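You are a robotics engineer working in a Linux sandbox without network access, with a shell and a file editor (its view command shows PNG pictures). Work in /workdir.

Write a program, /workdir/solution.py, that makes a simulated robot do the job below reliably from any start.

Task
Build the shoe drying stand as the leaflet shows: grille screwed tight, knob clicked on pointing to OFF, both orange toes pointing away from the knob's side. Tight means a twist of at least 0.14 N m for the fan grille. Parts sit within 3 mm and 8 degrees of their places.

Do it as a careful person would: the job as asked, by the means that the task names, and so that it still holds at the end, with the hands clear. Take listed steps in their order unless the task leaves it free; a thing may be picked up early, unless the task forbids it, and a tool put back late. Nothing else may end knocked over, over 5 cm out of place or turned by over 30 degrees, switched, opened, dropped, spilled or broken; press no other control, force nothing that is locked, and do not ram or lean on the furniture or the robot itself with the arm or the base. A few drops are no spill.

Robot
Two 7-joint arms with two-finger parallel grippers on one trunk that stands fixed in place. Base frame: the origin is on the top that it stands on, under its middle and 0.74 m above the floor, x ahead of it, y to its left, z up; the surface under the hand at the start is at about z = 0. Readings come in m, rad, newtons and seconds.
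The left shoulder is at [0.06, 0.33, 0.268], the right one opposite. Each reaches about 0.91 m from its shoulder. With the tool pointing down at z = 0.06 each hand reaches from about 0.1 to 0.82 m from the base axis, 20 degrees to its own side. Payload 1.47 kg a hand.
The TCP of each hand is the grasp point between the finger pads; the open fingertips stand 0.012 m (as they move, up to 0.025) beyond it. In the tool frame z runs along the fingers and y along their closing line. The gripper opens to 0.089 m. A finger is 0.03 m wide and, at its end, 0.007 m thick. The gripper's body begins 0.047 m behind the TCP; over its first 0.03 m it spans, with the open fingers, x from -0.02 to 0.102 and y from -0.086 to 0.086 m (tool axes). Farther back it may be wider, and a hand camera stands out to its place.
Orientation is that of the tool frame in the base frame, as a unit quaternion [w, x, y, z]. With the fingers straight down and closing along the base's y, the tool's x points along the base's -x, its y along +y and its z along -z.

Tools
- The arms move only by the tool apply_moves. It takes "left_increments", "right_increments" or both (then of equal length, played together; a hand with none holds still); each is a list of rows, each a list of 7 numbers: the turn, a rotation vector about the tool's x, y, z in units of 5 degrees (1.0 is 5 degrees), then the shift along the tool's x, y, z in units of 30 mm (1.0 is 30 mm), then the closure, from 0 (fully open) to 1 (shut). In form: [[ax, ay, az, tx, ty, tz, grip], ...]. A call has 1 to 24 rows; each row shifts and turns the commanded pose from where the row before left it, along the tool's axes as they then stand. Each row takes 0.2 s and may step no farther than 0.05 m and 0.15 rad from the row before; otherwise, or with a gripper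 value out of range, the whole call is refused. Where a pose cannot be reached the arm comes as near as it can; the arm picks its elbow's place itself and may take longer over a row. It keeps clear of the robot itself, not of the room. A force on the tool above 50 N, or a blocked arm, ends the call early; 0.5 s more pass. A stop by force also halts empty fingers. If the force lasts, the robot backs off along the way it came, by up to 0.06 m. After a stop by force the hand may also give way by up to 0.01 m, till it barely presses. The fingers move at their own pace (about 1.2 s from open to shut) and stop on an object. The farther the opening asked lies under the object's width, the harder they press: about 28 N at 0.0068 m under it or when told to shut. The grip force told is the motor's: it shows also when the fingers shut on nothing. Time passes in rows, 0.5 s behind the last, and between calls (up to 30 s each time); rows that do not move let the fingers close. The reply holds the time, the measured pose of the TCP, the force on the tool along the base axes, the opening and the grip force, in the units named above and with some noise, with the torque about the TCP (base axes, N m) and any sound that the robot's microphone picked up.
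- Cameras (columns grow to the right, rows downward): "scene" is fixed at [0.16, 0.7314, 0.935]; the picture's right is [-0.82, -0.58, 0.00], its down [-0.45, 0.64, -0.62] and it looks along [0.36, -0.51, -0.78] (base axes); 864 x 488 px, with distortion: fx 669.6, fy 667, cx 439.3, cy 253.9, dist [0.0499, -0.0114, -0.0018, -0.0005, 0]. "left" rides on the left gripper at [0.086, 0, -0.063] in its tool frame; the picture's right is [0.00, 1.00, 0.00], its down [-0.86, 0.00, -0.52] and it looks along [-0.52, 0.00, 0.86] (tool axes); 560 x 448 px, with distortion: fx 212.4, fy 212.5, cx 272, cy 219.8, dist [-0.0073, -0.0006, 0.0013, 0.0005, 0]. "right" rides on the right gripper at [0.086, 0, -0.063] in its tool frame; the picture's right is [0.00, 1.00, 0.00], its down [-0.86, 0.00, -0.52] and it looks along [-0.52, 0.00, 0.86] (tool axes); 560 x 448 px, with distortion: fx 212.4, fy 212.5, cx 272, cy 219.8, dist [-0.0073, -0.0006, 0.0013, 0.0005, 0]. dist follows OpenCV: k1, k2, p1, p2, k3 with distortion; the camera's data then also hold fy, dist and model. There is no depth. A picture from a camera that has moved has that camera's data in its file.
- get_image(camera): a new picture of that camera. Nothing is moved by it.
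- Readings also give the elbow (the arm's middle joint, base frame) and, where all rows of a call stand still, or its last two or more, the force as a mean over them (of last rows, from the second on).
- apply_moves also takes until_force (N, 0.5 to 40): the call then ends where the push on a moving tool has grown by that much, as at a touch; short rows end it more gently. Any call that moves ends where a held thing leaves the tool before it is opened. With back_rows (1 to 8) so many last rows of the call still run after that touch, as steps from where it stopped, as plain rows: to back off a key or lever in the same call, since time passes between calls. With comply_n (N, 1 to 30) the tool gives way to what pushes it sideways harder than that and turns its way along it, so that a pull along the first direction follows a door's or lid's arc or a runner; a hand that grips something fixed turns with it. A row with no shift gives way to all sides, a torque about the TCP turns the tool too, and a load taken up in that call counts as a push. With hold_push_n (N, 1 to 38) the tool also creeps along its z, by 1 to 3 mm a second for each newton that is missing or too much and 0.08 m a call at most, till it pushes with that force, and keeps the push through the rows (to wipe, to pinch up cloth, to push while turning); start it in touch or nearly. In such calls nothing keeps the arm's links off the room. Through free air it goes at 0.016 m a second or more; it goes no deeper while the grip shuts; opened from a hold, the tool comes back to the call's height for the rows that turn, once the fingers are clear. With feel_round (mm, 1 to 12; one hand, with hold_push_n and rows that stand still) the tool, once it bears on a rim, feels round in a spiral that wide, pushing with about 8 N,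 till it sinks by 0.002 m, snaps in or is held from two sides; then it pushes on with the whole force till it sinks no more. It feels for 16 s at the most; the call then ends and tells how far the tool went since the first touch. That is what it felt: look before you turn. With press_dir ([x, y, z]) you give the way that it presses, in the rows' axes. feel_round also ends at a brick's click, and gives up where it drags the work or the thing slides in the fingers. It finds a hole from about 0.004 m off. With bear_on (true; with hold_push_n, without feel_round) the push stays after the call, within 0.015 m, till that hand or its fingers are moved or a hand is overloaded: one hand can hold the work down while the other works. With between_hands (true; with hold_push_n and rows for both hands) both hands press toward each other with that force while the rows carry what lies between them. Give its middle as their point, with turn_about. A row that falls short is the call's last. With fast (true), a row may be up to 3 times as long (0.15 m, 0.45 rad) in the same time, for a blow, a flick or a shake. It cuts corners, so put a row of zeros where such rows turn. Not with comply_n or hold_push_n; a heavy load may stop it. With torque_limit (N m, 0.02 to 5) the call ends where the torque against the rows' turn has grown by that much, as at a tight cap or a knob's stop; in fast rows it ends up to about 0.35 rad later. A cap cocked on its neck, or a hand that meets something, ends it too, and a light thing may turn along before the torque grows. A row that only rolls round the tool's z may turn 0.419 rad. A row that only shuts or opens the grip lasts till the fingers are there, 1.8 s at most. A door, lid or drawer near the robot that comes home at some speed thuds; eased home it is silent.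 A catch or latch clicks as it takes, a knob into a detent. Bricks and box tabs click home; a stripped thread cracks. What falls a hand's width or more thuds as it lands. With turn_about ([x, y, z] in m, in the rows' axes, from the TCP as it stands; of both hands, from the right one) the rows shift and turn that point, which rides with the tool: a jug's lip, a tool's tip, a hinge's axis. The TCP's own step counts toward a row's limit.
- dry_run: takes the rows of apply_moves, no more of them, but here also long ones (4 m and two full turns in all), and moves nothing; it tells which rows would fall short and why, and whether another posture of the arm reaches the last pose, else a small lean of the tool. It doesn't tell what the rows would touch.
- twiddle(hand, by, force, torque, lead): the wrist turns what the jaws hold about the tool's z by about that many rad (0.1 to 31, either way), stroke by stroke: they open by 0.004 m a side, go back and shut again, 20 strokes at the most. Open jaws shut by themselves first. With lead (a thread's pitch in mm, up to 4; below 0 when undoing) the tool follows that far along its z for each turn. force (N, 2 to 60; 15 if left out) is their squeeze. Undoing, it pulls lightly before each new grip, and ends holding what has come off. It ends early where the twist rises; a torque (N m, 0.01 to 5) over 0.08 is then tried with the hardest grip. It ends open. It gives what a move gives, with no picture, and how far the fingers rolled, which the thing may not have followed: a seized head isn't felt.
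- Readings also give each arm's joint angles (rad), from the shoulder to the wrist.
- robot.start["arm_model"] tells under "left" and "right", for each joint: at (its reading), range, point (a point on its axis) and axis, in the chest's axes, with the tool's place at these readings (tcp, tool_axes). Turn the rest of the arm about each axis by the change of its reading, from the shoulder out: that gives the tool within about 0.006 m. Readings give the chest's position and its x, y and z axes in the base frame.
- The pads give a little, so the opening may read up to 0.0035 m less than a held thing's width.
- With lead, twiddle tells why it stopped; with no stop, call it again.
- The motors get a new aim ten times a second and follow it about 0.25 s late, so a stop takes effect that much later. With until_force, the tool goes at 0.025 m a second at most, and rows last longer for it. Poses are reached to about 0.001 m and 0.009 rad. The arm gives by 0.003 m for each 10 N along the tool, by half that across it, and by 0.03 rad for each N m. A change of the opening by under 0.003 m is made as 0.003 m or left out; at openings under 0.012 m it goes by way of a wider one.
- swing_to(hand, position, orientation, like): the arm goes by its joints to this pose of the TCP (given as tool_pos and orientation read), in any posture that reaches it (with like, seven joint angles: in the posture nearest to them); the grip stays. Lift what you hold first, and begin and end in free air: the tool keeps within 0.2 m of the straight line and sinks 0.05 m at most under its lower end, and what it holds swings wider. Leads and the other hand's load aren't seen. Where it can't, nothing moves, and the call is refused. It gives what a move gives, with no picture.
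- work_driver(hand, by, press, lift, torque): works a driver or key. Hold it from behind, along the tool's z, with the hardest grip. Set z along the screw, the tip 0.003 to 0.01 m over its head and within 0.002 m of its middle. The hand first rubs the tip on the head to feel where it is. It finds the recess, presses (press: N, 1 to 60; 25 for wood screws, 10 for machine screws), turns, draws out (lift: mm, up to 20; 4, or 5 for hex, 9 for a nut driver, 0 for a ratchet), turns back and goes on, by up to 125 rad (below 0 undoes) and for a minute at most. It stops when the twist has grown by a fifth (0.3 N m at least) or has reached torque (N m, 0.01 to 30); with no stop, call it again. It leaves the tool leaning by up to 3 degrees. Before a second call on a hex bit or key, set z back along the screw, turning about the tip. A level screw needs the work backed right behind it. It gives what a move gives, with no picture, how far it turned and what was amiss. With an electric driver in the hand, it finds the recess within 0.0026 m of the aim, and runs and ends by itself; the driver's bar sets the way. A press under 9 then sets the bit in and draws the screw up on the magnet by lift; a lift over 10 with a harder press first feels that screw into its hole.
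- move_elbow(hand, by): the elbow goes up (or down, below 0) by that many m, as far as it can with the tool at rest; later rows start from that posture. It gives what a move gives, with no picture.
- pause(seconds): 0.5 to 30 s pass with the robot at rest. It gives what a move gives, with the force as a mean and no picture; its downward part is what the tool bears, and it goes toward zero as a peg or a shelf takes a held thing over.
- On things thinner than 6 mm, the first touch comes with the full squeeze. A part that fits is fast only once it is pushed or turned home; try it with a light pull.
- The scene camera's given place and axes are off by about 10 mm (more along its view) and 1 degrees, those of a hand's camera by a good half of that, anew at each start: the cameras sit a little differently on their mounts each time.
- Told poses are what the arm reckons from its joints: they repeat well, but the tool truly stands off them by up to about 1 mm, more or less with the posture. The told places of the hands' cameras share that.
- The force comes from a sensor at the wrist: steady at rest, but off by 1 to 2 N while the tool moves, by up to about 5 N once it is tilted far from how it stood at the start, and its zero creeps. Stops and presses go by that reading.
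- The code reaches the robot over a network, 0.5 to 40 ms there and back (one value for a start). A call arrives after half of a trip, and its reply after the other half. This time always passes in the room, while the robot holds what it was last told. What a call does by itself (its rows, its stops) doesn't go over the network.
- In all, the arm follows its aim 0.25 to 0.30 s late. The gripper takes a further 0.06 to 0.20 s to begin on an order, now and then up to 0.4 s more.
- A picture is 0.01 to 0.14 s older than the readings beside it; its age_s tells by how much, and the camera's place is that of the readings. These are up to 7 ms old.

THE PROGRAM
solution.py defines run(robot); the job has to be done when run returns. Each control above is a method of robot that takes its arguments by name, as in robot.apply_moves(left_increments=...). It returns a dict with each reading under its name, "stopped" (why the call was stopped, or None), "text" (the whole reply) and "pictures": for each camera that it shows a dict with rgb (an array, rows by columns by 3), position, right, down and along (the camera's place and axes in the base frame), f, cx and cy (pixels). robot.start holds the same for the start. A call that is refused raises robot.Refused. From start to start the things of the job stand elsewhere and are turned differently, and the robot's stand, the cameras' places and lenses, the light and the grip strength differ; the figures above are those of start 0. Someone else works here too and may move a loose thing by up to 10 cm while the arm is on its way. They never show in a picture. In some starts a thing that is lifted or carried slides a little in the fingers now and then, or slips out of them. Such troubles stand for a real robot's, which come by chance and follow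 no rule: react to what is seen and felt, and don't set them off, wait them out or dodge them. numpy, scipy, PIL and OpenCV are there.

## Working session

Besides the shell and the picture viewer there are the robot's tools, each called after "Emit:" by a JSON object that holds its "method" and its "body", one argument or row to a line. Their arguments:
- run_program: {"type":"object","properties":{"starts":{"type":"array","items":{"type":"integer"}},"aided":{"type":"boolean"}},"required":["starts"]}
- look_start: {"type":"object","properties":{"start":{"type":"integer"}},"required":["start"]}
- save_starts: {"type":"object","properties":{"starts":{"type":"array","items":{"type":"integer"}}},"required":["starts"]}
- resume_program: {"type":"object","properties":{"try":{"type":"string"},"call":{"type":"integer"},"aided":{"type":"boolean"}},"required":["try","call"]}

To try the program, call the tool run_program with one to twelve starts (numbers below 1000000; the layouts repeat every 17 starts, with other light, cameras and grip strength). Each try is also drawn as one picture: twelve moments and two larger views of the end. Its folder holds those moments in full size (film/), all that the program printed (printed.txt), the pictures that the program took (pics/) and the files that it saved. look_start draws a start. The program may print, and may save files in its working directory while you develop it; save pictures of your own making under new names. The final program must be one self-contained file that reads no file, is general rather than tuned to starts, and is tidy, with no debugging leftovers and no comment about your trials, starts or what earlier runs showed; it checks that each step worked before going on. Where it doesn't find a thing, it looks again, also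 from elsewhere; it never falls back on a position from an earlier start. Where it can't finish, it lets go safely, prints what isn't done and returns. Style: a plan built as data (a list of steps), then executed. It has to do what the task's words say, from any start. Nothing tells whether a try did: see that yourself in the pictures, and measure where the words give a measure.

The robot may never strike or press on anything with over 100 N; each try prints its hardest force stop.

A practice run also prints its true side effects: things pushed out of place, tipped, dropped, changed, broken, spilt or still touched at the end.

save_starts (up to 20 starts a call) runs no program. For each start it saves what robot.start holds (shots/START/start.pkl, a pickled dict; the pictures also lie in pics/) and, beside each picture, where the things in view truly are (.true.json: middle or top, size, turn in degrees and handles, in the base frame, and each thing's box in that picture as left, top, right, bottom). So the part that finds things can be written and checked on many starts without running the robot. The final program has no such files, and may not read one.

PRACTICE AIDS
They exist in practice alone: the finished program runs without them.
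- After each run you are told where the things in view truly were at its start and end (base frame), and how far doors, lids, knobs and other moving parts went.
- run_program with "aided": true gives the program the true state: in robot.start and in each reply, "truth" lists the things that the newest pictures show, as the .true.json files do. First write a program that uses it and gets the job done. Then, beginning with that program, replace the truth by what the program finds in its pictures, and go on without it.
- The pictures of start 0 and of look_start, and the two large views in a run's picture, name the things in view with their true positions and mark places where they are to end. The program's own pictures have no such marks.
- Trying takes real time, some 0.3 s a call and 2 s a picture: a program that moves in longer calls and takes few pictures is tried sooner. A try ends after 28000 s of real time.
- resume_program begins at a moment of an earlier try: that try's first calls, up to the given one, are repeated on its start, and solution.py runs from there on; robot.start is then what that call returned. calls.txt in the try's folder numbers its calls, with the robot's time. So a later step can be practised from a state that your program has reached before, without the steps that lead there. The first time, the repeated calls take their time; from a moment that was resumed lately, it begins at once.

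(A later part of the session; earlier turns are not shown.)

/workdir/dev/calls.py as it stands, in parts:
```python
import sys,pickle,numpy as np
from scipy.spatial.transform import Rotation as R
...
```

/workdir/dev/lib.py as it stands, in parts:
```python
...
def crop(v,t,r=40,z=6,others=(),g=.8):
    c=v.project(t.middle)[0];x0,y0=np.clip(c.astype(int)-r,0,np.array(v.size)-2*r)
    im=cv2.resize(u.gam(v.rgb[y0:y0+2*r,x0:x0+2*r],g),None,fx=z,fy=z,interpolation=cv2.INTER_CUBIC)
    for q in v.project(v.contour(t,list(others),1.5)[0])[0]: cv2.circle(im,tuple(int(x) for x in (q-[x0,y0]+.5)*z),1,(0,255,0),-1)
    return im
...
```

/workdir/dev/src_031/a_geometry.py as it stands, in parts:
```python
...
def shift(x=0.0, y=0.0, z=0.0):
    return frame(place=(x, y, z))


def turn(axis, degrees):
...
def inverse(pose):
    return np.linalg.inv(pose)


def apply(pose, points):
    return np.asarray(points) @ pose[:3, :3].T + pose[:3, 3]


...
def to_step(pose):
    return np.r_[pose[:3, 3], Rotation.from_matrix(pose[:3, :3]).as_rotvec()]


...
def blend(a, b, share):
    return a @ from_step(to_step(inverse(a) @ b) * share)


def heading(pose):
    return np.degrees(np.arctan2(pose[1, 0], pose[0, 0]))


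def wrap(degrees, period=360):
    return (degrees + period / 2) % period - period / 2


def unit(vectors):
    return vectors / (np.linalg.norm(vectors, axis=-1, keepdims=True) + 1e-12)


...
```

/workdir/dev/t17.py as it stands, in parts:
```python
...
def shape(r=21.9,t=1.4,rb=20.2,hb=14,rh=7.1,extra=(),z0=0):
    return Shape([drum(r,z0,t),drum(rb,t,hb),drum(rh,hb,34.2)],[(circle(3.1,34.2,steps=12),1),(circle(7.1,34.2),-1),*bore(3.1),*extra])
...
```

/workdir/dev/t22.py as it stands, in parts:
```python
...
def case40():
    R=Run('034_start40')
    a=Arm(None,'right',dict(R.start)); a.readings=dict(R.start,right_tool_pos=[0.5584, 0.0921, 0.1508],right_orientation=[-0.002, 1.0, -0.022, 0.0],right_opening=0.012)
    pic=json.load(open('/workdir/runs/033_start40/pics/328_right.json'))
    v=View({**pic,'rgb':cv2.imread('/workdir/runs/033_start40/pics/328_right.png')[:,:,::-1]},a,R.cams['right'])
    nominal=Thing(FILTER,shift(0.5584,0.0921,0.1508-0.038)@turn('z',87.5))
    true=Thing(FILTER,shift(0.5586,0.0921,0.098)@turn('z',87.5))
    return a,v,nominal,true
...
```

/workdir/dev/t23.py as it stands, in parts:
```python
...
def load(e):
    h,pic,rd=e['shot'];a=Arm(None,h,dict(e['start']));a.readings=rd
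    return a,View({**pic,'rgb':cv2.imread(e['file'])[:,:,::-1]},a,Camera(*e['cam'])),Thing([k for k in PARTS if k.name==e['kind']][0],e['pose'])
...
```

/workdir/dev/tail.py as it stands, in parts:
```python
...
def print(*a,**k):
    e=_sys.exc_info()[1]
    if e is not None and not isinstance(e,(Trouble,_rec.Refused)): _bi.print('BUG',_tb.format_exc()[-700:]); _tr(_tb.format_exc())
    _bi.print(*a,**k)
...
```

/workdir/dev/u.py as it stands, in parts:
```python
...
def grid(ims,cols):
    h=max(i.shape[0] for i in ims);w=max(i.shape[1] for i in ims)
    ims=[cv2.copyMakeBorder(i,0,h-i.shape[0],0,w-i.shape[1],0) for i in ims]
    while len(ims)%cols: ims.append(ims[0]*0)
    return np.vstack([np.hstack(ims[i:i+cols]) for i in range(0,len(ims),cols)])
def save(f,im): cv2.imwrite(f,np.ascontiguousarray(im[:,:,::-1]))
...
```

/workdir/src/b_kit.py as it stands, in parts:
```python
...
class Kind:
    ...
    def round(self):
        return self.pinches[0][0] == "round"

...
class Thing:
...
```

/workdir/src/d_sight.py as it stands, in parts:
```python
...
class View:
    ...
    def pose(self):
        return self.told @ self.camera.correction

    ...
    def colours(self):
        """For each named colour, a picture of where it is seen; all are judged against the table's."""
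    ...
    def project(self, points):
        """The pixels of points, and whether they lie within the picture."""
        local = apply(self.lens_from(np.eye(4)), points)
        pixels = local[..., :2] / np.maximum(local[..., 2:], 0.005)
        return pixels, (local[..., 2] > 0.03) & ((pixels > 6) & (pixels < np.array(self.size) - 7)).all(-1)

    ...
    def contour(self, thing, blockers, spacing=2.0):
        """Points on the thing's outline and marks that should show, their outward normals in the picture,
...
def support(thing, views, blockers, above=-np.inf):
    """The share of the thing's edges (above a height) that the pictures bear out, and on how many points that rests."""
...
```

View /tmp/a.png

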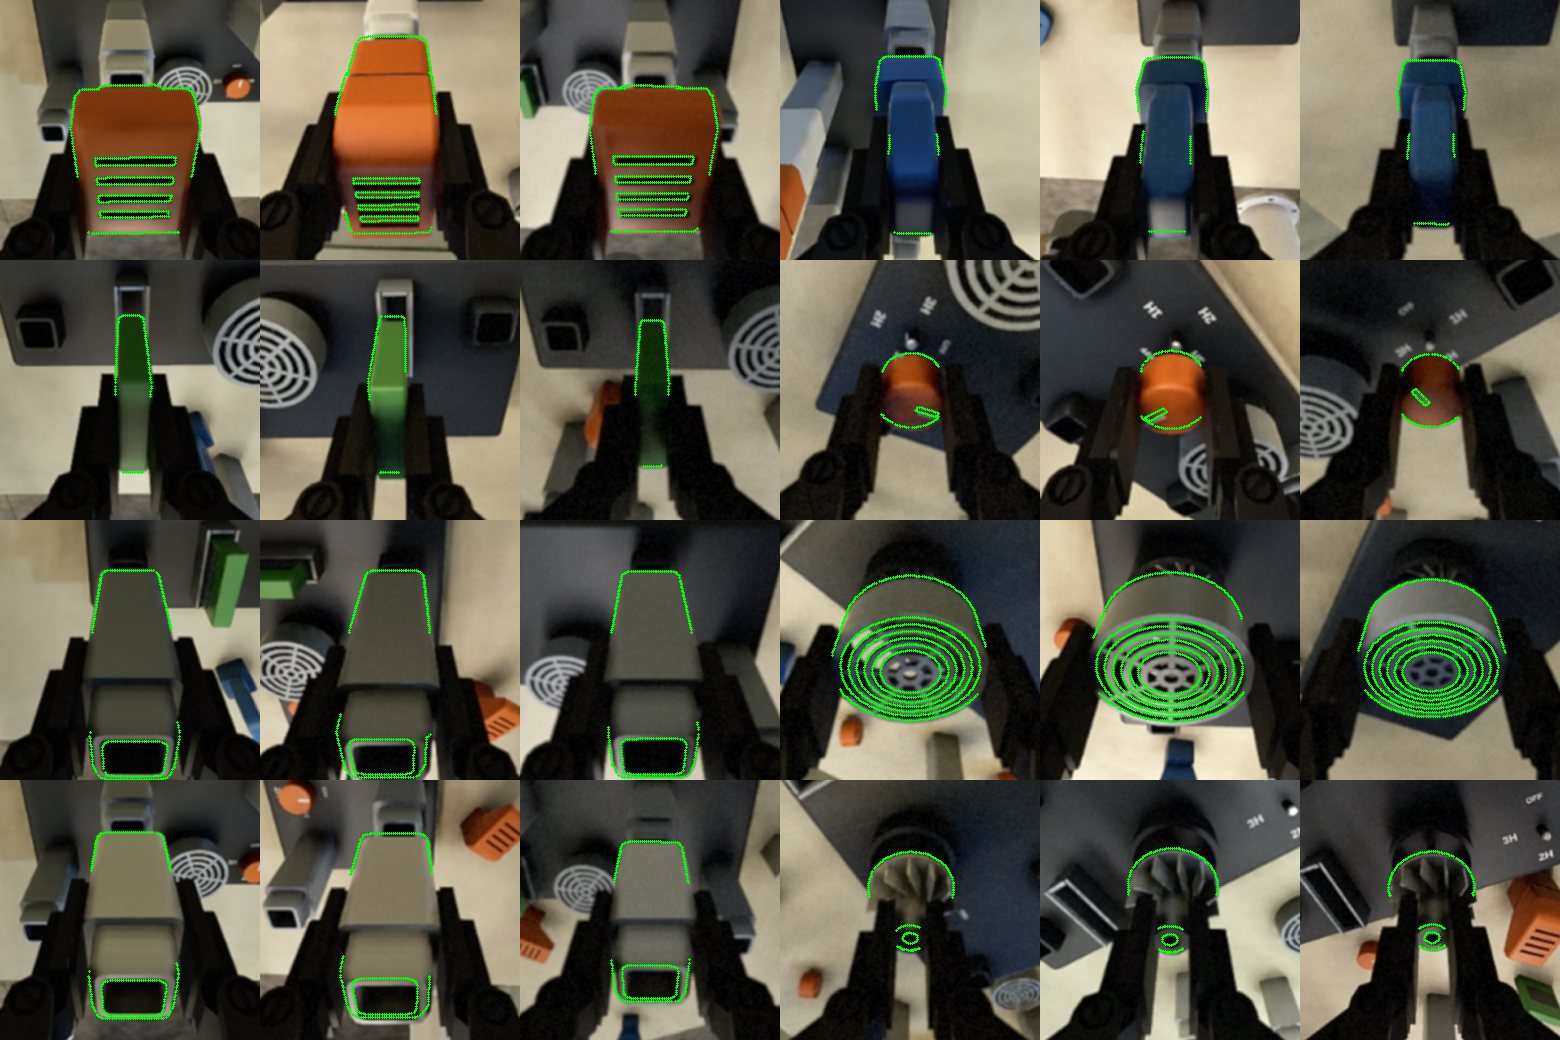

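```bash
cd /workdir/dev && cat > t24.py <<'E'
from t23 import *
from t22 import case40
from multiprocessing import Pool
def colour_feats(v,t):
    p,n,m=v.contour(t,[]);p,n=p[~m],n[~m]
    if not len(p): return 0,0
    px=v.project(p)[0];M=v.colours[t.kind.colour]
    return [M[tuple((px+s*n).round().astype(int).T[::-1])].mean() for s in(-3,3)]
def trials_of(a,v,part,true):
    out=[]
    def rec(t):
        err=t.pose[:3,3]-true.pose[:3,3];x=unit(a.pose[:3,0]*[1,1,0])
        s=to_step(inverse(a.pose)@t.pose@inverse(true.pose)@a.pose)
        b,c=(v.project(apply(th.pose,part.kind.shape.points))[0] for th in(part,t))
        out.append([support(t,[v],[])[0],*colour_feats(v,t),*gap(t.pose,part.pose),np.linalg.norm(b-c,axis=1).mean(),err@x*1e3,err[2]*1e3,np.degrees(s[4])])
    rec(part)
    for depth in np.arange(0,0.031,0.003):
        t=Thing(part.kind,shift(z=-depth)@part.pose)
        fit([t],[v],[],(8,6,4,3,3,2),pivot=a.pose@shift(z=0.014),doubt=IN_FINGERS+[0,0,0,0,0,0.4*(part.kind is KNOB)]);rec(t)
    return np.array(out)
def job(i):
    e=E[i];a,v,true=load(e);rng=np.random.default_rng(i);res=[]
    for d,ang in [(0,0),(rng.uniform(3,18),rng.normal(0,3))]:
        P=a.pose@shift(z=.014)
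        part=Thing(true.kind,shift(z=d*MM)@P@turn('y',ang)@inverse(P)@true.pose)
        res.append((e['run'],e['p'],e['kind'],e['act'],d,ang,trials_of(a,v,part,true)))
    return res
if __name__=='__main__':
    a,v,part,true=case40();print(trials_of(a,v,part,true))
    E=[e for e in pickle.load(open('regauge.pkl','rb')) if e['tilt']<=1]
    with Pool(2) as p: R=sum(p.map(job,range(len(E))),[])
    pickle.dump(R,open('regauge_res.pkl','wb'))
E
time OMP_NUM_THREADS=1 OPENBLAS_NUM_THREADS=1 timeout 560 python t24.py
```

```text
[[  0.36   0.83   0.17   0.     0.     0.    -0.2   14.8    0.  ]
 [  0.35   0.81   0.16   0.     6.58   4.87   2.6   16.19   6.58]
 [  0.42   0.86   0.14   0.01   4.59   7.9    2.09   9.7    4.59]
 [  0.43   0.9    0.15   0.01   2.39  10.48   1.14   8.     2.39]
 [  0.55   1.     0.08   0.01   0.25  19.34  -0.15   1.32   0.25]
 [  0.6    1.     0.07   0.01   1.    20.38  -0.84   0.47  -1.  ]
 [  0.59   1.     0.06   0.01   2.05  20.62  -1.55   0.12  -2.05]
 [  0.59   1.     0.06   0.01   2.08  20.65  -1.53   0.12  -2.08]
 [  0.52   0.79   0.14   0.02   0.93  26.69  -0.9   -4.72  -0.93]
 [  0.5    0.7    0.14   0.02   1.75  28.16   1.35  -5.02   1.75]
 [  0.48   0.6    0.01   0.02   4.07  34.56   3.5   -9.5    4.07]
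 [  0.58   0.53   0.     0.03   7.19  41.96   6.55 -14.56   7.19]]
real	2m20.996s
user	4m13.242s
sys	0m1.758s
```

```bash
cd /workdir/dev && cat > t25.py <<'E'
import pickle,numpy as np,collections
R=pickle.load(open('regauge_res.pkl','rb'))
kinds=sorted({r[2] for r in R})
print('true-pose feats',{k:np.percentile([r[6][0,1] for r in R if r[2]==k and r[4]==0],[5,50]).round(2).tolist() for k in kinds})
def ev(name,f,pen=4,pa=0,gain=.1,show=False):
    bad=collections.Counter()
    for r in R:
        T=r[6];s=f(T,r[2]);i=1+np.argmax((s-pen*T[:,3]-pa*T[:,4])[1:])
        if not(T[i,5]>1.5 and s[i]-s[0]>gain): i=0
        if abs(T[i,6])>2.7 or abs(T[i,7])>4.5 or abs(T[i,8])>4.5:
            bad[r[2],r[4]>0]+=1
            if show: print(r[:4],np.round(r[4:6],1),i,T[i].round(2),T[0,:3].round(2))
    print(f'{name:22}',' '.join(f'{k[:5]} {bad[k,False]}/{bad[k,True]}' for k in kinds),sum(bad.values()))
np.set_printoptions(suppress=True,linewidth=200)
ev('now',lambda T,k:T[:,0])
for w in(.3,.6,1):
    ev(f'in {w}',lambda T,k:T[:,0]+w*T[:,1])
    ev(f'in-out {w}',lambda T,k:T[:,0]+w*(T[:,1]-T[:,2]))
for pa in(.005,.01,.02): ev(f'in-out .5 pa {pa}',lambda T,k:T[:,0]+.5*(T[:,1]-T[:,2]),pa=pa)
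E
python t25.py
```

```text
true-pose feats {'fan wheel': [0.67, 0.85], 'filter': [0.58, 0.88], 'grille': [0.37, 0.65], 'knob': [0.71, 0.96], 'long duct': [0.15, 0.46], 'nozzle': [0.57, 0.9], 'paddle': [0.5, 0.83], 'short duct': [0.21, 0.49]}
now                    fan w 2/6 filte 11/9 grill 0/0 knob 2/1 long  3/10 nozzl 0/4 paddl 6/12 short 3/3 72
in 0.3                 fan w 2/4 filte 6/8 grill 0/0 knob 2/1 long  3/9 nozzl 0/3 paddl 10/12 short 3/3 66
in-out 0.3             fan w 2/5 filte 5/8 grill 0/0 knob 2/1 long  3/10 nozzl 0/1 paddl 8/12 short 3/3 63
in 0.6                 fan w 2/5 filte 6/6 grill 0/0 knob 1/1 long  9/15 nozzl 0/3 paddl 11/14 short 3/4 80
in-out 0.6             fan w 5/7 filte 5/5 grill 0/0 knob 1/1 long  8/13 nozzl 0/1 paddl 12/13 short 4/6 81
in 1                   fan w 3/7 filte 6/6 grill 0/0 knob 1/1 long  19/22 nozzl 0/3 paddl 13/15 short 4/8 108
in-out 1               fan w 6/8 filte 5/4 grill 0/0 knob 1/1 long  17/21 nozzl 0/1 paddl 12/14 short 10/17 117
in-out .5 pa 0.005     fan w 3/5 filte 5/5 grill 0/0 knob 1/1 long  4/13 nozzl 0/1 paddl 9/14 short 3/6 70
in-out .5 pa 0.01      fan w 3/5 filte 5/3 grill 0/0 knob 1/1 long  3/13 nozzl 0/1 paddl 8/14 short 3/6 66
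in-out .5 pa 0.02      fan w 1/5 filte 5/3 grill 0/0 knob 1/1 long  3/15 nozzl 0/1 paddl 7/15 short 3/6 66
```

```bash
cd /workdir/dev && python - <<'E'
s=open('t24.py').read()
s=s.replace("""    for d,ang in [(0,0)""","""    def real(true):
        ax=np.argmax(abs(a.pose[:3,1]@true.pose[:3,:2]));K=true.kind
        t=Thing(K,true.pose)
        if not K.round:
            t.pose=t.pose@turn('z',wrap(np.degrees(np.arctan2(a.pose[1,1],a.pose[0,1]))-heading(t.pose),90))
        c=apply(t.pose,np.array([0,.0142*(K is NOZZLE and a.opening>.05),apply(inverse(t.pose),a.pose[:3,3])[2]]))
        t.pose=shift(*a.pose[:3,1]*(a.pose[:3,1]@(a.pose[:3,3]-c)))@t.pose
        ex=t.pose;fit([t],[v],[],(5,3,2),doubt=np.array([.002,.002,0,0,0,.1*(K is KNOB)]));t.pose=blend(ex,t.pose,.5);return t
    start=real(true)
    for d,ang in [(0,0)""").replace("@inverse(P)@true.pose)","@inverse(P)@start.pose)")
s=s.replace("doubt=IN_FINGERS+[0,0,0,0,0,0.4","doubt=IN_FINGERS+[0,float(sys.argv[1]),0,0,0,0.4").replace("open('regauge_res.pkl','wb')","open(f'regauge_res{sys.argv[1]}.pkl','wb')").replace("print(trials_of(a,v,part,true))","")
open('t24.py','w').write(s)
s=open('t25.py').read().replace("'regauge_res.pkl'","f'regauge_res{sys.argv[1]}.pkl'").replace("import pickle","import sys,pickle")
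open('t25.py','w').write(s)
E
export OMP_NUM_THREADS=1 OPENBLAS_NUM_THREADS=1; for y in 0 0.0005; do timeout 280 python t24.py $y; python t25.py $y; done
```

```text
true-pose feats {'fan wheel': [0.69, 0.87], 'filter': [0.73, 0.89], 'grille': [0.4, 0.67], 'knob': [0.92, 0.98], 'long duct': [0.14, 0.45], 'nozzle': [0.7, 0.99], 'paddle': [0.62, 0.85], 'short duct': [0.24, 0.46]}
now                    fan w 1/1 filte 4/4 grill 0/0 knob 0/0 long  3/8 nozzl 2/3 paddl 2/3 short 2/2 35
in 0.3                 fan w 1/1 filte 4/4 grill 0/0 knob 0/0 long  3/9 nozzl 2/3 paddl 2/3 short 2/2 36
in-out 0.3             fan w 1/2 filte 4/4 grill 0/0 knob 0/0 long  2/9 nozzl 0/1 paddl 2/3 short 2/2 32
in 0.6                 fan w 1/3 filte 4/4 grill 0/0 knob 0/0 long  5/9 nozzl 2/3 paddl 2/3 short 2/3 41
in-out 0.6             fan w 1/6 filte 4/4 grill 0/0 knob 0/0 long  4/9 nozzl 0/1 paddl 2/2 short 3/5 41
in 1                   fan w 1/7 filte 4/4 grill 0/1 knob 0/0 long  11/14 nozzl 1/3 paddl 2/2 short 3/7 60
in-out 1               fan w 1/8 filte 4/4 grill 0/0 knob 0/0 long  8/13 nozzl 0/1 paddl 2/2 short 8/11 62
in-out .5 pa 0.005     fan w 1/4 filte 4/4 grill 0/0 knob 0/0 long  3/9 nozzl 0/1 paddl 2/3 short 2/5 38
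in-out .5 pa 0.01      fan w 1/3 filte 4/3 grill 0/0 knob 0/0 long  2/9 nozzl 0/1 paddl 2/3 short 2/5 35
in-out .5 pa 0.02      fan w 1/3 filte 4/4 grill 0/0 knob 0/0 long  2/9 nozzl 0/1 paddl 2/4 short 2/5 37
true-pose feats {'fan wheel': [0.69, 0.87], 'filter': [0.73, 0.89], 'grille': [0.4, 0.67], 'knob': [0.92, 0.98], 'long duct': [0.14, 0.45], 'nozzle': [0.7, 0.99], 'paddle': [0.62, 0.85], 'short duct': [0.24, 0.46]}
now                    fan w 1/1 filte 4/3 grill 0/0 knob 0/0 long  4/8 nozzl 2/2 paddl 1/2 short 2/2 32
in 0.3                 fan w 1/0 filte 3/3 grill 0/0 knob 0/0 long  4/8 nozzl 2/2 paddl 1/2 short 2/2 30
in-out 0.3             fan w 1/0 filte 3/3 grill 0/0 knob 0/0 long  3/8 nozzl 0/1 paddl 1/2 short 2/2 26
in 0.6                 fan w 1/1 filte 3/3 grill 0/0 knob 0/0 long  4/9 nozzl 1/2 paddl 1/2 short 2/2 31
in-out 0.6             fan w 1/3 filte 3/3 grill 0/0 knob 0/0 long  3/9 nozzl 0/1 paddl 1/1 short 2/3 30
in 1                   fan w 1/3 filte 3/3 grill 0/0 knob 0/0 long  6/10 nozzl 1/2 paddl 1/1 short 2/6 39
in-out 1               fan w 1/6 filte 3/3 grill 0/0 knob 0/0 long  4/10 nozzl 0/1 paddl 1/1 short 5/8 43
in-out .5 pa 0.005     fan w 1/2 filte 3/3 grill 0/0 knob 0/0 long  3/9 nozzl 0/1 paddl 1/1 short 2/2 28
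in-out .5 pa 0.01      fan w 1/2 filte 3/2 grill 0/0 knob 0/0 long  3/9 nozzl 0/1 paddl 1/3 short 2/2 29
in-out .5 pa 0.02      fan w 1/3 filte 3/2 grill 0/0 knob 0/0 long  3/8 nozzl 0/1 paddl 1/4 short 2/2 30
```

```bash
cd /workdir/dev && sed -i '/^ev(.now/,$d; /^print(.true-pose/d' t25.py && cat >> t25.py <<'E'
ev('x',lambda T,k:T[:,0]+.3*(T[:,1]-T[:,2]),pa=.004,show=True)
E
python t25.py 0.0005 | tr -s ' ' | sed "s/'//g;s/_start//"
```

```text
(02716, 67, paddle, SETDOWN) [0 0] 1 [ 0.52 0.8 0. 0. 5.34 3.97 -3.16 2.04 -5.34] [0.33 0.63 0.16]
(02716, 67, paddle, SETDOWN) [ 4.3 -7.7] 3 [ 0.5 0.75 0.01 0. 0.32 6.86 -4.58 2. -7.99] [0.22 0.52 0.13]
(02716, 95, long duct, SETDOWN) [15.1 -4. ] 4 [ 0.24 0.19 0.08 0.01 1.94 4.95 -3.51 6.52 -2.06] [0.14 0.11 0.06]
(029111, 46, filter, INSERT) [0 0] 2 [ 0.71 0.88 0.01 0. 3.99 2.9 -3.5 0.63 -3.99] [0.47 0.89 0.04]
(029111, 46, filter, INSERT) [13.1 3.5] 6 [ 0.71 0.88 0.01 0.01 7.41 15.86 -3.52 0.61 -3.93] [0.35 0.89 0.12]
(029113, 52, filter, INSERT) [0 0] 1 [ 0.73 0.88 0.01 0. 4.73 3.86 -3.05 1.03 -4.73] [0.55 0.83 0.03]
(029113, 52, filter, INSERT) [12.7 3.7] 3 [ 0.74 0.88 0. 0.01 9.67 16.54 -3.2 1.19 -5.92] [0.43 0.79 0.09]
(029113, 92, paddle, INSERT) [14. 5.3] 4 [0.67 0.71 0.07 0.01 2.37 9.6 3.09 6.61 2.96] [0.18 0.57 0.11]
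(029113, 100, paddle, INSERT) [9.2 4.2] 1 [0.6 0.72 0.09 0. 0.82 2.46 3.23 7.29 3.39] [0.44 0.83 0.14]
(029114, 21, long duct, SETDOWN) [0 0] 1 [ 0.61 0.08 0.04 0. 2.88 2.96 -3.76 2.02 -2.87] [0.43 0.08 0.22]
(029115, 27, long duct, SETDOWN) [0 0] 1 [ 0.86 0.9 0. 0. 1.07 2.41 -2.83 1.34 -1.07] [0.46 0.98 0. ]
(029115, 31, long duct, SETDOWN) [13.7 2.7] 6 [ 0.69 0.32 0. 0.01 3.2 10.41 -2.86 1.67 -0.47] [0.06 0.05 0. ]
(029115, 35, long duct, SETDOWN) [0 0] 1 [ 0.72 0.46 0.01 0. 0.39 5.36 -2.92 2.31 -0.39] [0.23 0.26 0.3 ]
(029115, 35, long duct, SETDOWN) [ 4.7 -1. ] 3 [ 0.76 0.47 0.02 0. 0.51 2.27 -3.33 1.72 -0.51] [0.32 0.41 0.05]
(029115, 39, short duct, SETDOWN) [0 0] 6 [ 0.56 0.98 0.4 0.02 2.75 4.5 2.98 -14.9 2.76] [0.24 0.7 0.21]
(029115, 39, short duct, SETDOWN) [7.1 1.7] 6 [ 0.53 0.88 0.21 0.01 0.41 5.23 -0.08 -6.94 1.32] [0.15 0.4 0.24]
(029118, 51, long duct, SETDOWN) [16.3 -2.2] 8 [ 0.34 0.4 0.12 0.02 1.23 16.77 -1.43 -4.78 -1.05] [0.08 0.1 0.01]
(030120, 161, long duct, SETDOWN) [12.8 4.7] 5 [ 0.71 0.48 0.03 0.01 0.12 5.98 7.02 -0.16 4.63] [0.21 0.2 0.01]
(030122, 55, long duct, SETDOWN) [18. 5.5] 6 [0.66 0.53 0.04 0.02 1.16 8.16 6.75 2.09 4.32] [0.13 0.19 0. ]
(030122, 83, nozzle, SETDOWN) [3.6 1.6] 2 [ 0.87 1. 0.03 0. 1.7 1.82 3.55 -0.06 3.28] [0.46 1. 0.01]
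(030124, 75, long duct, SETDOWN) [ 6.2 -5.4] 3 [ 0.69 0.14 0. 0.01 4.13 8.9 -3.18 1.14 -1.28] [0.06 0.15 0. ]
(030125, 35, fan wheel, SETDOWN) [0 0] 2 [ 0.64 0.95 0.68 0. 1.69 2.14 -2.91 0.19 -1.69] [0.22 0.95 0.37]
(032113, 38, short duct, SETDOWN) [0 0] 7 [ 0.65 0.4 0.36 0.01 2.36 4.21 0.23 -13.6 2.36] [0.3 0.27 0.31]
(032113, 38, short duct, SETDOWN) [ 7.7 -2.2] 2 [0.53 0.64 0.21 0. 4.18 3.69 0.63 5.6 1.99] [0.17 0.21 0.44]
(032113, 94, filter, INSERT) [0 0] 1 [ 0.74 0.89 0. 0. 4.31 3.53 -3.28 0.92 -4.31] [0.56 0.82 0.04]
(032113, 94, filter, INSERT) [ 9.7 -2.4] 5 [ 0.74 0.89 0. 0.01 2. 12.05 -3.28 0.94 -4.36] [0.47 0.85 0.11]
(03440, 27, long duct, SETDOWN) [11.3 6.9] 6 [ 0.78 0.16 0. 0.02 7.68 10.45 -2.71 -2.12 -0.73] [0.03 0.06 0. ]
x fan w 1/0 filte 3/3 grill 0/0 knob 0/0 long 3/8 nozzl 0/1 paddl 1/3 short 2/2 27
```

```bash
cd /workdir/dev && cat > t26.py <<'E'
import sys,pickle,numpy as np
np.set_printoptions(suppress=True,linewidth=200,precision=1)
R=pickle.load(open(f'regauge_res{sys.argv[1]}.pkl','rb'))
for k in sorted({r[2] for r in R}):
    X=np.array([r[6][1,6:9] for r in R if r[2]==k and r[4]==0 and r[3]=='INSERT']);print(k,np.median(X,0),X.std(0))
E
python t26.py 0.0005; cat > t27.py <<'E'
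from t23 import *
E=[e for e in pickle.load(open('regauge.pkl','rb')) if e['tilt']<=1 and e['kind']=='filter']
ims=[]
for e in [e for e in E if (e['run'],e['p']) in(('029_start111',46),('029_start113',52))]+E[3:9:3]:
    a,v,t=load(e);im=crop(v,t,85,5);ims.append(im[:,270:580])
u.save('/tmp/a.png',u.grid(ims,4))
E
python t27.py
```

```text
fan wheel [-0.3  0.7  0.2] [0.5 0.5 0.5]
filter [-1.1  0.5 -0.8] [1.1 0.7 1.5]
grille [-0.3  0.9 -0.1] [0.4 0.6 0.3]
knob [-0.3  0.5  0.2] [0.5 0.6 1. ]
long duct [-0.3  0.5 -0. ] [0.6 0.6 0.3]
nozzle [-0.6  0.8 -0.2] [0.4 0.7 0.3]
paddle [0.3 1.3 0.5] [0.6 0.6 0.4]
short duct [-0.3  0.6 -0.1] [0.5 0.6 0.4]
```

View /tmp/a.png

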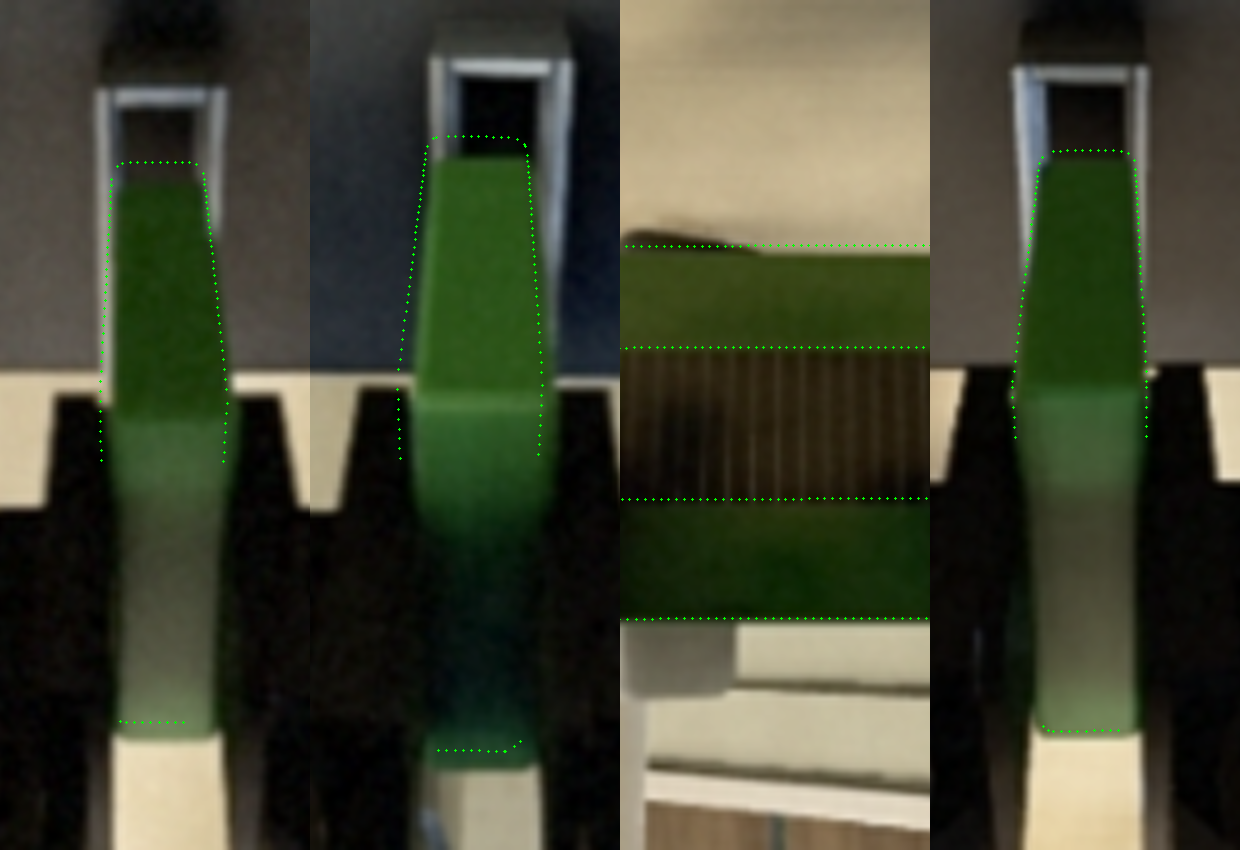

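```bash
cd /workdir && ls runs/036_start40 runs/036_start40/pics | head -20; python - <<'E'
import json,numpy as np
for n in('323','328','336'):
    d=json.load(open(f'/workdir/runs/033_start40/pics/{n}_right.json'))
    r,dn,al=[np.array(d[k]) for k in('right','down','along')]
    x=-.857*dn-.515*al;z=-.515*dn+.857*al
    print(n,(np.array(d['position'])-.0855*x+.063*z).round(4),np.degrees(z[:2]).round(1))
E
grep -n "class Hold" -A45 src/f_plan.py
```

```text
runs/036_start40:
calls.txt
film
film.png
pics
printed.txt
solution.py

runs/036_start40/pics:
334_right.json
334_right.png
323 [ 0.5908 -0.2889  0.0532] [-0.2  0.1]
328 [0.5582 0.0914 0.151 ] [-0.1  0.2]
336 [0.5573 0.0908 0.1489] [-5.3  0.3]
14:class Hold:
15-    """A way to take a thing."""
16-    arm: Arm
17-    thing: Thing
18-    width: float            # of the thing between the pads
19-    opening: float          # of the fingers on their way down
20-    tool: np.ndarray        # the tool's pose
21-    grip: np.ndarray        # the thing's pose in the tool's frame once the fingers have shut
22-    cost: float
23-
24-    @property
25-    def hover(self):
26-        lowest = apply(self.tool, self.arm.cloud(self.opening))[:, 2].min()
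27-        return self.arm.within_reach(self.arm.polar(self.tool), self.thing.top - lowest + HOVER)
28-
29-    @property
30-    def slipped(self):
31-        return self.arm.opening < self.width - 0.004
32-
33-    @property
34-    def cloud(self):
35-        return np.vstack([self.arm.cloud(self.width), apply(self.grip, self.thing.kind.shape.cloud)])
36-
37-
38-@dataclass(eq=False)
39-class Move:
40-    """A thing is taken by a hold and brought to a goal, which may be a seat."""
41-    hold: Hold
42-    goal: np.ndarray
43-    cost: float
44-    seat: Seat = None
45-    angle: float = 0        # by which the thing is turned in the seat
46-
47-    @property
48-    def tool(self):
49-        return self.goal @ inverse(self.hold.grip)
50-
51-    @property
52-    def hover(self):
53-        arm = self.hold.arm
54-        return arm.within_reach(arm.polar(self.tool), HOVER + (self.seat.entry * MM if self.seat else 0.01))
55-
56-
57-def spare_reach(arm, polar, rise):
58-    """How far within the arm's reach these poses stay while they rise by so much."""
59-    ranges = [arm.radius_range(polar + np.eye(6)[HEIGHT] * height) for height in (0, rise)]
```

Emit:
{"method": "resume_program", "body": {
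  "try": "033_start40",
  "call": 292,
  "aided": true
}}

```text
start 40: the program ran to its end; ended at 477 s after 1 calls; force stops 0; side effects: sd filter is still touched; picture: runs/037_start40/film.png
truly, at the start (base frame, m): drying stand base middle [0.612, 0.025, 0.039], turned -93.0 degrees; long air duct middle [0.504, 0.296, 0.048], turned 66.0 degrees; long air duct middle [0.779, -0.304, 0.048], turned 145.0 degrees; long air duct middle [0.356, 0.315, 0.048], turned 51.0 degrees; long air duct middle [0.859, -0.156, 0.048], turned -134.0 degrees; short air duct middle [0.453, 0.364, 0.036], turned 159.0 degrees; shoe nozzle middle [0.476, 0.153, 0.029], turned 21.0 degrees; glove paddle middle [0.655, 0.343, 0.04], turned 175.0 degrees; short air duct middle [0.807, -0.033, 0.036], turned 153.0 degrees; shoe nozzle middle [0.409, -0.225, 0.029], turned -82.0 degrees; glove paddle middle [0.683, -0.198, 0.04], turned -154.0 degrees; fan wheel middle [0.759, 0.142, 0.017], turned 41.0 degrees; odor filter middle [0.59, -0.288, 0.023], turned 122.0 degrees; fan grille middle [0.405, 0.03, 0.011], turned 74.0 degrees; timer knob middle [0.414, -0.09, 0.009], turned 171.0 degrees
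truly, at the end (base frame, m): drying stand base middle [0.591, 0.019, 0.039], turned -92.0 degrees; long air duct middle [0.504, 0.296, 0.048], turned 66.0 degrees; long air duct middle [0.3, -0.05, 0.048], turned -120.0 degrees; long air duct middle [0.356, 0.315, 0.048], turned 51.0 degrees; long air duct middle [0.3, 0.076, 0.048], turned -120.0 degrees; short air duct middle [0.453, 0.364, 0.036], turned 159.0 degrees; shoe nozzle middle [0.401, 0.175, 0.029], turned 60.0 degrees; glove paddle middle [0.655, 0.343, 0.04], turned 175.0 degrees; short air duct middle [0.375, -0.15, 0.036], turned 120.0 degrees; shoe nozzle middle [0.409, -0.225, 0.029], turned -82.0 degrees; fan wheel middle [0.559, 0.021, 0.069], turned 36.0 degrees; odor filter middle [0.556, 0.092, 0.118], turned 88.0 degrees; fan grille middle [0.559, 0.02, 0.082], turned 124.0 degrees; timer knob middle [0.544, -0.049, 0.061], turned -91.0 degrees
{'right_tool_pos': [0.5583, 0.0919, 0.1475], 'right_orientation': [-0.001, 0.999, -0.016, -0.037], 'right_ft_force': [0.1, -0.3, -0.2], 'right_torque': [0.05, 0.02, -0.01], 'right_opening': 0.012, 'right_grip_force': 28.4, 'right_elbow': [0.258, -0.19, 0.4399]}
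{'name': 'drying stand base', 'centre': [0.591, 0.019, 0.039], 'size': [0.32, 0.16, 0.078], 'yaw': -92.0, 'tilt': 0, 'foot_top_z': [0.0, 0.078]}
{'name': 'odor filter', 'centre': [0.556, 0.092, 0.118], 'size': [0.012, 0.05, 0.046], 'yaw': 88.0, 'tilt': 4, 'foot_top_z': [0.093, 0.143]}
```

```bash
cd /workdir && cat src/e_rummage.py; sed -n 57,175p src/f_plan.py; ls runs/033_start40/pics | grep png | awk -F_ '$1>630' | head -30 | tr '\n' ' '
```

```text
# ---------------------------------------------------------------- finding a part that has fallen

def disc(radius):
    return cv2.getStructuringElement(cv2.MORPH_ELLIPSE, (2 * radius + 1,) * 2)


def come_to_rest(thing):
    """The thing put just into one of its rests on the table or the deck, if it is that near to one; else None."""
    for rest, level in itertools.product(thing.kind.rests, (0, DECK * MM)):
        pose = max(shift(z=level) @ rest @ thing.kind.turns, key=lambda pose: pose[2, :3] @ thing.pose[2, :3])
        pose = turn("z", heading(thing.pose @ inverse(pose))) @ pose
        offset = thing.middle - apply(pose, thing.kind.shape.middle)
        if pose[2, :3] @ thing.pose[2, :3] > 0.98 and abs(offset[2]) < 0.01:
            return Thing(thing.kind, shift(*offset[:2]) @ pose)
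    return None


class Rummage(Volume):
    """The search for a part that may lie anyhow, on the table, on the base or against something."""

    def __init__(self, kind, views, scene):
        self.kind, self.known, self.table = kind, scene.known(), scene.table
        super().__init__(views, self.known, WORK_AREA, 0.004)
        self.ground = Relief(self.known).heights[..., 0]
        colour = "pale" if kind.colour in ("grey", "white") else kind.colour
        self.decks = {view: self.paint_deck(view, scene.base.pose, scene.known(scene.base), colour) for view in views}
        self.colour = np.dstack([self.layer(height, colour) for height in np.arange(0, 0.2, self.cell)])

    @staticmethod
    def paint_deck(view, base_pose, others, colour):
        """The glossy deck is as pale as some parts, so on it these are told by their edges."""
        deck = 1 - view.uncovered([Thing(BARE_DECK, base_pose)])
        bare = view.uncovered([Thing(FITTINGS, base_pose), *others])
        slopes = cv2.morphologyEx(cv2.GaussianBlur(view.channels[..., 0], (0, 0), 1), cv2.MORPH_GRADIENT, disc(1))
        edgy = cv2.erode(cv2.dilate((slopes > 14) & cv2.erode(deck & bare, disc(4)), disc(24)), disc(18))
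        shown = edgy if colour == "pale" else view.colours[colour] & view.uncovered(others)
        return deck * view.uncovered([other for other in others if other.top > 0.1]) * (1 + shown)

    def paint(self, view, mask, height, colour):
        return np.maximum(super().paint(view, mask, height, colour), self.decks[view] * (height > DECK * MM))

    def patches(self):
        """The places near the cameras where most of the part's colour is left over."""
        places = np.moveaxis(np.indices(self.counts), 0, -1) * self.cell + self.corner
        above = np.arange(self.colour.shape[2]) * self.cell - self.ground[cell_of(places)][..., None]
        scores = (ndimage.gaussian_filter(self.colour, 2.5) * (abs(above - 0.01) < 0.035)).max(2)
        eyes = np.array([view.pose[:2, 3] for view in self.views])
        near = (np.linalg.norm(places[:, :, None] - eyes, axis=3) < 0.3).sum(2) > 1
        remoteness = ((places - eyes.mean(0)) ** 2).sum(2) / (25 * eyes.var(0).sum() + 0.02)
        scores *= near * self.table[cell_of(places)] / (1 + remoteness)
        return [np.r_[places[at], 0] for at in summits(scores, 4, 12) if scores[at] > 0.3]

    def lay(self, rotation, place):
        """The part turned so and laid near a place on whatever is there, and how well the colours fit it.
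        A place above the table is taken as it is."""
        shape = self.kind.shape
        if place[2] > 0:
            return Thing(self.kind, frame(rotation, place) @ shift(*-shape.middle)), 1.0
        outer = (shape.cloud[::4] - shape.middle) @ rotation.T
        outer -= 0.004 * unit(outer)
        places = place + block(range(-11, 12), range(-11, 12), [0]) * self.cell
        places[:, 2] = (self.ground[cell_of(places[:, None] + outer)] - outer[:, 2]).max(1)
        inner = places[:, None] + (shape.inner - shape.middle) @ rotation.T - [*self.corner, 0]
        scores = ndimage.map_coordinates(self.colour, inner.T / self.cell, order=0).mean(0)
        return Thing(self.kind, frame(rotation, places[scores.argmax()]) @ shift(*-shape.middle)), scores.max()

    def merit(self, thing, views):
        """How clearly more of its edges are borne out than would be by chance; less if it is sunk or afloat."""
        share, count = support(thing, views, self.known)
        points = apply(thing.pose, self.kind.shape.inner)
        depths = np.min([other.kind.shape.distance(apply(inverse(other.pose), points)) for other in self.known], axis=0)
        depths = np.minimum(depths, points[:, 2])
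        return (share - 0.3 - (depths < 0).mean() / 2 - 10 * max(depths.min() - 0.012, 0)) * np.sqrt(count)

    def explain(self, place):
        """The poses that might account for a patch, each with its merit."""
        kind = self.kind
        tilts = kind.rests + [turn("x", tilt) @ turn("z", angle) for tilt in range(15, 180, 15)
                              for angle in np.arange(0, kind.period or 1, 18 / np.sin(np.radians(tilt)))]
        laid = [self.lay((turn("z", yaw) @ tilt)[:3, :3], place) for tilt in tilts for yaw in range(0, 360, 15)]
        likeliest, best = max(laid, key=lambda entry: entry[1])
        views = best_views(likeliest, self.views, self.known, 4)
        if len(views) < 2:
            return
        blurs = [max(1, round(0.003 / view.pixel_size(likeliest.middle))) for view in views]
        offsets = block(range(-3, 4), range(-3, 4), (-1, 0, 1)) * 0.003
        near = [other for other in self.known if np.linalg.norm(other.middle - place) < other.kind.shape.radius + 0.12]
        scores = np.reshape([slide(trial, views, blurs, near, offsets) if score > 0.65 * best else 0
                             for trial, score in laid], (len(tilts), -1))
        scores *= scores == ndimage.maximum_filter1d(scores + 0, 5, mode="wrap")
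        for row in range(len(kind.rests)):
            scores[row, np.argsort(scores[row])[-2:]] *= 10
        for index in np.argsort(-scores.ravel())[:min(2 * len(kind.rests) + 10, np.count_nonzero(scores))]:
            trial = laid[index][0]
            rough = come_to_rest(trial)
            fit([trial], views, near, (8, 6, 5, 4, 3, 2.5), doubt=ANYHOW, pivot=shift(*trial.middle))
            yield 0.8 * self.merit(trial, views), trial
            for resting in filter(None, [rough, come_to_rest(trial)]):
                fit([resting], views, near, (6, 4, 3, 2.5))
                yield self.merit(resting, views), resting

    def sweep(self, place):
        """The rests on the table round a place, each with its merit. These are found by their edges alone,
        since in some light a part has the colour of the table."""
        offsets = block(range(-16, 17), range(-16, 17), [0]) * 0.003
        for rest in self.kind.rests:
            centred = Thing(self.kind, shift(*(place - apply(rest, self.kind.shape.middle))[:2]) @ rest)
            views = best_views(centred, self.views, [], 4)
            blurs = [max(1, round(0.003 / view.pixel_size(place))) for view in views]
            trials = [turned(centred, yaw) for yaw in range(0, 360, 15) if len(views) > 1]
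            for trial in sorted(trials, key=lambda trial: -slide(trial, views, blurs, [], offsets))[:3]:
                fit([trial], views, self.known, (8, 6, 4, 3, 2.5))
                if sum(view.sees(trial.middle, self.known)[0] for view in views) > 1:
                    yield 0.8 * self.merit(trial, views), trial

    def find(self, part):
        """The pose that a part most likely has now, or None if it is not to be seen."""
        unmoved = Thing(part.kind, part.pose)
        views = best_views(unmoved, self.views, self.known, 4)
        fit([unmoved], views, self.known, (6, 4, 3, 2.5))
        findings = [(2.2, None), (1.3 * self.merit(unmoved, views), unmoved)]
        places = self.patches() + [part.middle] * bool(part.middle[2] > DECK * MM)
        for number, (method, place) in enumerate(itertools.product((self.explain, self.sweep), places)):
            if number == 0 or max(merit for merit, _ in findings) < 5:
                findings += method(place)
        found = max(findings, key=lambda finding: finding[0])[1]
        return found and found.pose
def spare_reach(arm, polar, rise):
    """How far within the arm's reach these poses stay while they rise by so much."""
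    ranges = [arm.radius_range(polar + np.eye(6)[HEIGHT] * height) for height in (0, rise)]
    return np.min([[polar[..., RADIUS] - least, most - polar[..., RADIUS]] for least, most in ranges], axis=(0, 1))


def strain(arm, polar, rise):
    """How awkward these poses are for the arm; infinite for those that it can't take."""
    spare, roll, lean = spare_reach(arm, polar, rise), abs(polar[:, ROLL]), np.hypot(polar[:, 3], polar[:, 4])
    azimuth = np.radians(arm.side * polar[:, AZIMUTH])
    from_other_arm = np.hypot(polar[:, RADIUS] * np.cos(azimuth),
                              polar[:, RADIUS] * np.sin(azimuth) + 2 * abs(arm.shoulder[1]))
    cost = (0.7 * np.exp(-abs(spare) / 0.02) + (roll / 165) ** 4 + (lean / 50) ** 2 + (polar[:, 3] / 50) ** 2
            + 8 * np.maximum(0.36 - from_other_arm, 0))
    return np.where((spare > 0) & (roll + lean / 3 < 160) & (abs(polar[:, AZIMUTH]) < 110), cost, np.inf)


def upright_at(arm, places):
    """Polar poses with the tool straight down at these places."""
    x, y, z = np.moveaxis(places - arm.shoulder * [1, 1, 0], -1, 0)
    return np.stack([np.hypot(x, y), np.degrees(np.arctan2(y, x)), z, 0 * z, 0 * z, 0 * z], -1)


def route(arm, start, goal, cloud, relief):
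    """Legs that lead up, across and down to a polar pose, clear of everything; None if there are none."""
    ends = np.array([start, goal])
    at_ends = relief.margins_kept(arm, ends, cloud).clip(max=2)
    level = np.array([1, 0.007, 0, 0.002, 0.002, 0.002])       # metres of sideways travel for each polar unit
    lowest = np.array([apply(pose, cloud)[:, 2].min() for pose in arm.poses(ends)])
    least = (ends[:, HEIGHT] + np.maximum(CRUISE - lowest, 0)).max()
    heights = np.arange(least, max(least, 0.42) + 0.01, 0.03)
    leans = (1, 0) if abs(ends[:, 3:5]).max() > 5 else (1,)
    for lean, height, inward in itertools.product(leans, heights, (1, 0.8, 0.6)):
        up, over = arm.within_reach(ends, height - ends[:, HEIGHT])
        drawn_in = arm.within_reach(np.array([up, over]) * [inward, 1, 1, lean, lean, 1])
        legs = [arm.leg(a, b) for a, b in itertools.pairwise([start, up, *drawn_in, over, goal])
                if abs(a - b) @ level + abs(a - b)[HEIGHT] > 0.002] or [goal[None]]
        way = np.vstack(legs)
        needs = (at_ends + abs(way[:, None] - ends) @ level // 0.03).min(1).clip(max=4)
        if (relief.margins_kept(arm, way, cloud) >= needs).all():
            return legs
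    return None


def closing_lines(thing, axes):
    """The directions, not far from level, along which a pinch can be taken."""
    if axes != "round":
        lines = [thing.pose[:3, "xyz".index(axis)] for axis in axes]
    elif abs(thing.pose[2, 2]) > 0.98:
        lines = circle(1, 0, steps=24)[:12]
    else:
        lines = [unit(np.cross(thing.pose[:3, 2], DOWN))]
    return [sign * line for line in lines if abs(line[2]) < 0.72 for sign in (1, -1)]


def closing_along(line):
    """The tool's turn in which it closes along a line and points as far down as it can."""
    side = unit(np.cross(line, DOWN))
    return frame(np.c_[side, line, np.cross(side, line)])


def fit_for(holds, rest):
    """Those of the holds that can put their thing into a rest, each with the thing's pose there; the best first."""
    result = []
    for hold in holds:
        kind = hold.thing.kind
        poses = rest @ kind.turns
        pose = poses[(poses @ inverse(hold.grip))[:, 2, 2].argmin()]
        tool = pose @ inverse(hold.grip)
        lean = np.degrees(np.arccos(np.clip(-tool[2, 2], -1, 1)))
        if lean < MOST_LEAN and apply(tool, hold.arm.cloud(hold.opening))[:, 2].min() > 0.002 - DROP:
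            result.append((hold.cost + (lean / 50) ** 2, hold, shift(*-apply(pose, kind.shape.middle)[:2]) @ pose))
    return [(hold, pose) for _, hold, pose in sorted(result, key=lambda entry: entry[0])]


class Planner:
    """Chooses arms, holds and places."""

    def __init__(self, arms, scene):
        self.arms, self.scene = arms, scene
        self.shunned = collections.defaultdict(list)

    @contextlib.contextmanager
    def trying(self, arm, tool):
        """Note a pose if it leads to trouble, so that others are preferred from then on."""
        try:
            yield
        except Trouble:
            self.shunned[arm].append(arm.polar(tool))
            raise

    def rate(self, arm, tools, opening, relief, rise, raised=0.0):
        polar = arm.polar(np.reshape(tools, (-1, 4, 4)))
        cost = strain(arm, polar, rise)
        for failed in self.shunned[arm]:
            nearness = np.exp(-((polar - failed) / [0.05, 6, 0.03, 25, 25, 50]) ** 2)
            cost += 0.5 * nearness[:, :3].prod(1) + 2 * nearness.prod(1)
        fine = np.isfinite(cost)
        if fine.any():
            cost[fine] += CROWDING[relief.margins_kept(arm, arm.within_reach(polar[fine], raised), arm.cloud(opening))]
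        return cost

    def holds(self, thing, relief, plain):
        """The ways to take a thing, the best first. Plain ones come from straight above and serve for mounting.
        Others may lean, or meet the thing askew; it then may turn as the fingers shut."""
        own, result = Relief([thing]), []
        stances = [(0, 0)] if plain else [(lean, share * (0.007 + 0.008 * min(abs(lean) / 40, 1)))
                                          for lean in range(-60, 61, 10) for share in (0, 0.5, 1)]
        for rank, (axes, point, width) in enumerate(thing.kind.pinches[:1 if plain else None]):
            pad = shift(*apply(thing.pose, np.array(point) * MM))
            lifts = np.array([shift(z=up) @ pad for _, up in stances])
            leans = np.array([turn("y", lean) @ shift(z=(10 - fingertip(width)) * MM) for lean, _ in stances])
            firm = np.array([axes != "round" or up < 0.6 * width * MM for _, up in stances])
            twists = [0] if plain or axes == "round" or not thing.upright else [0, 15, -15, 30, -30]
            for line, twist, arm in itertools.product(closing_lines(thing, axes), twists, self.arms):
                askew = abs(twist) + np.degrees(np.arcsin(abs(line[2])))
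                opening = min((width + 14 + 0.7 * askew) * MM, FULL_OPENING)
                squares = lifts @ closing_along(line) @ leans
                tools = lifts @ turn("z", twist) @ closing_along(unit(line * [1, 1, 0])) @ leans
633_left.png 640_left.png 642_left.png 644_left.png 646_left.png 657_right.png 669_left.png 671_left.png 673_left.png 675_left.png 688_right.png 699_left.png 701_left.png 703_left.png 705_left.png 712_left.png 721_left.png 723_left.png 725_left.png 727_left.png 739_right.png 750_left.png 752_left.png 754_left.png 756_left.png 769_right.png 780_left.png 782_left.png 784_left.png 786_left.png 
```

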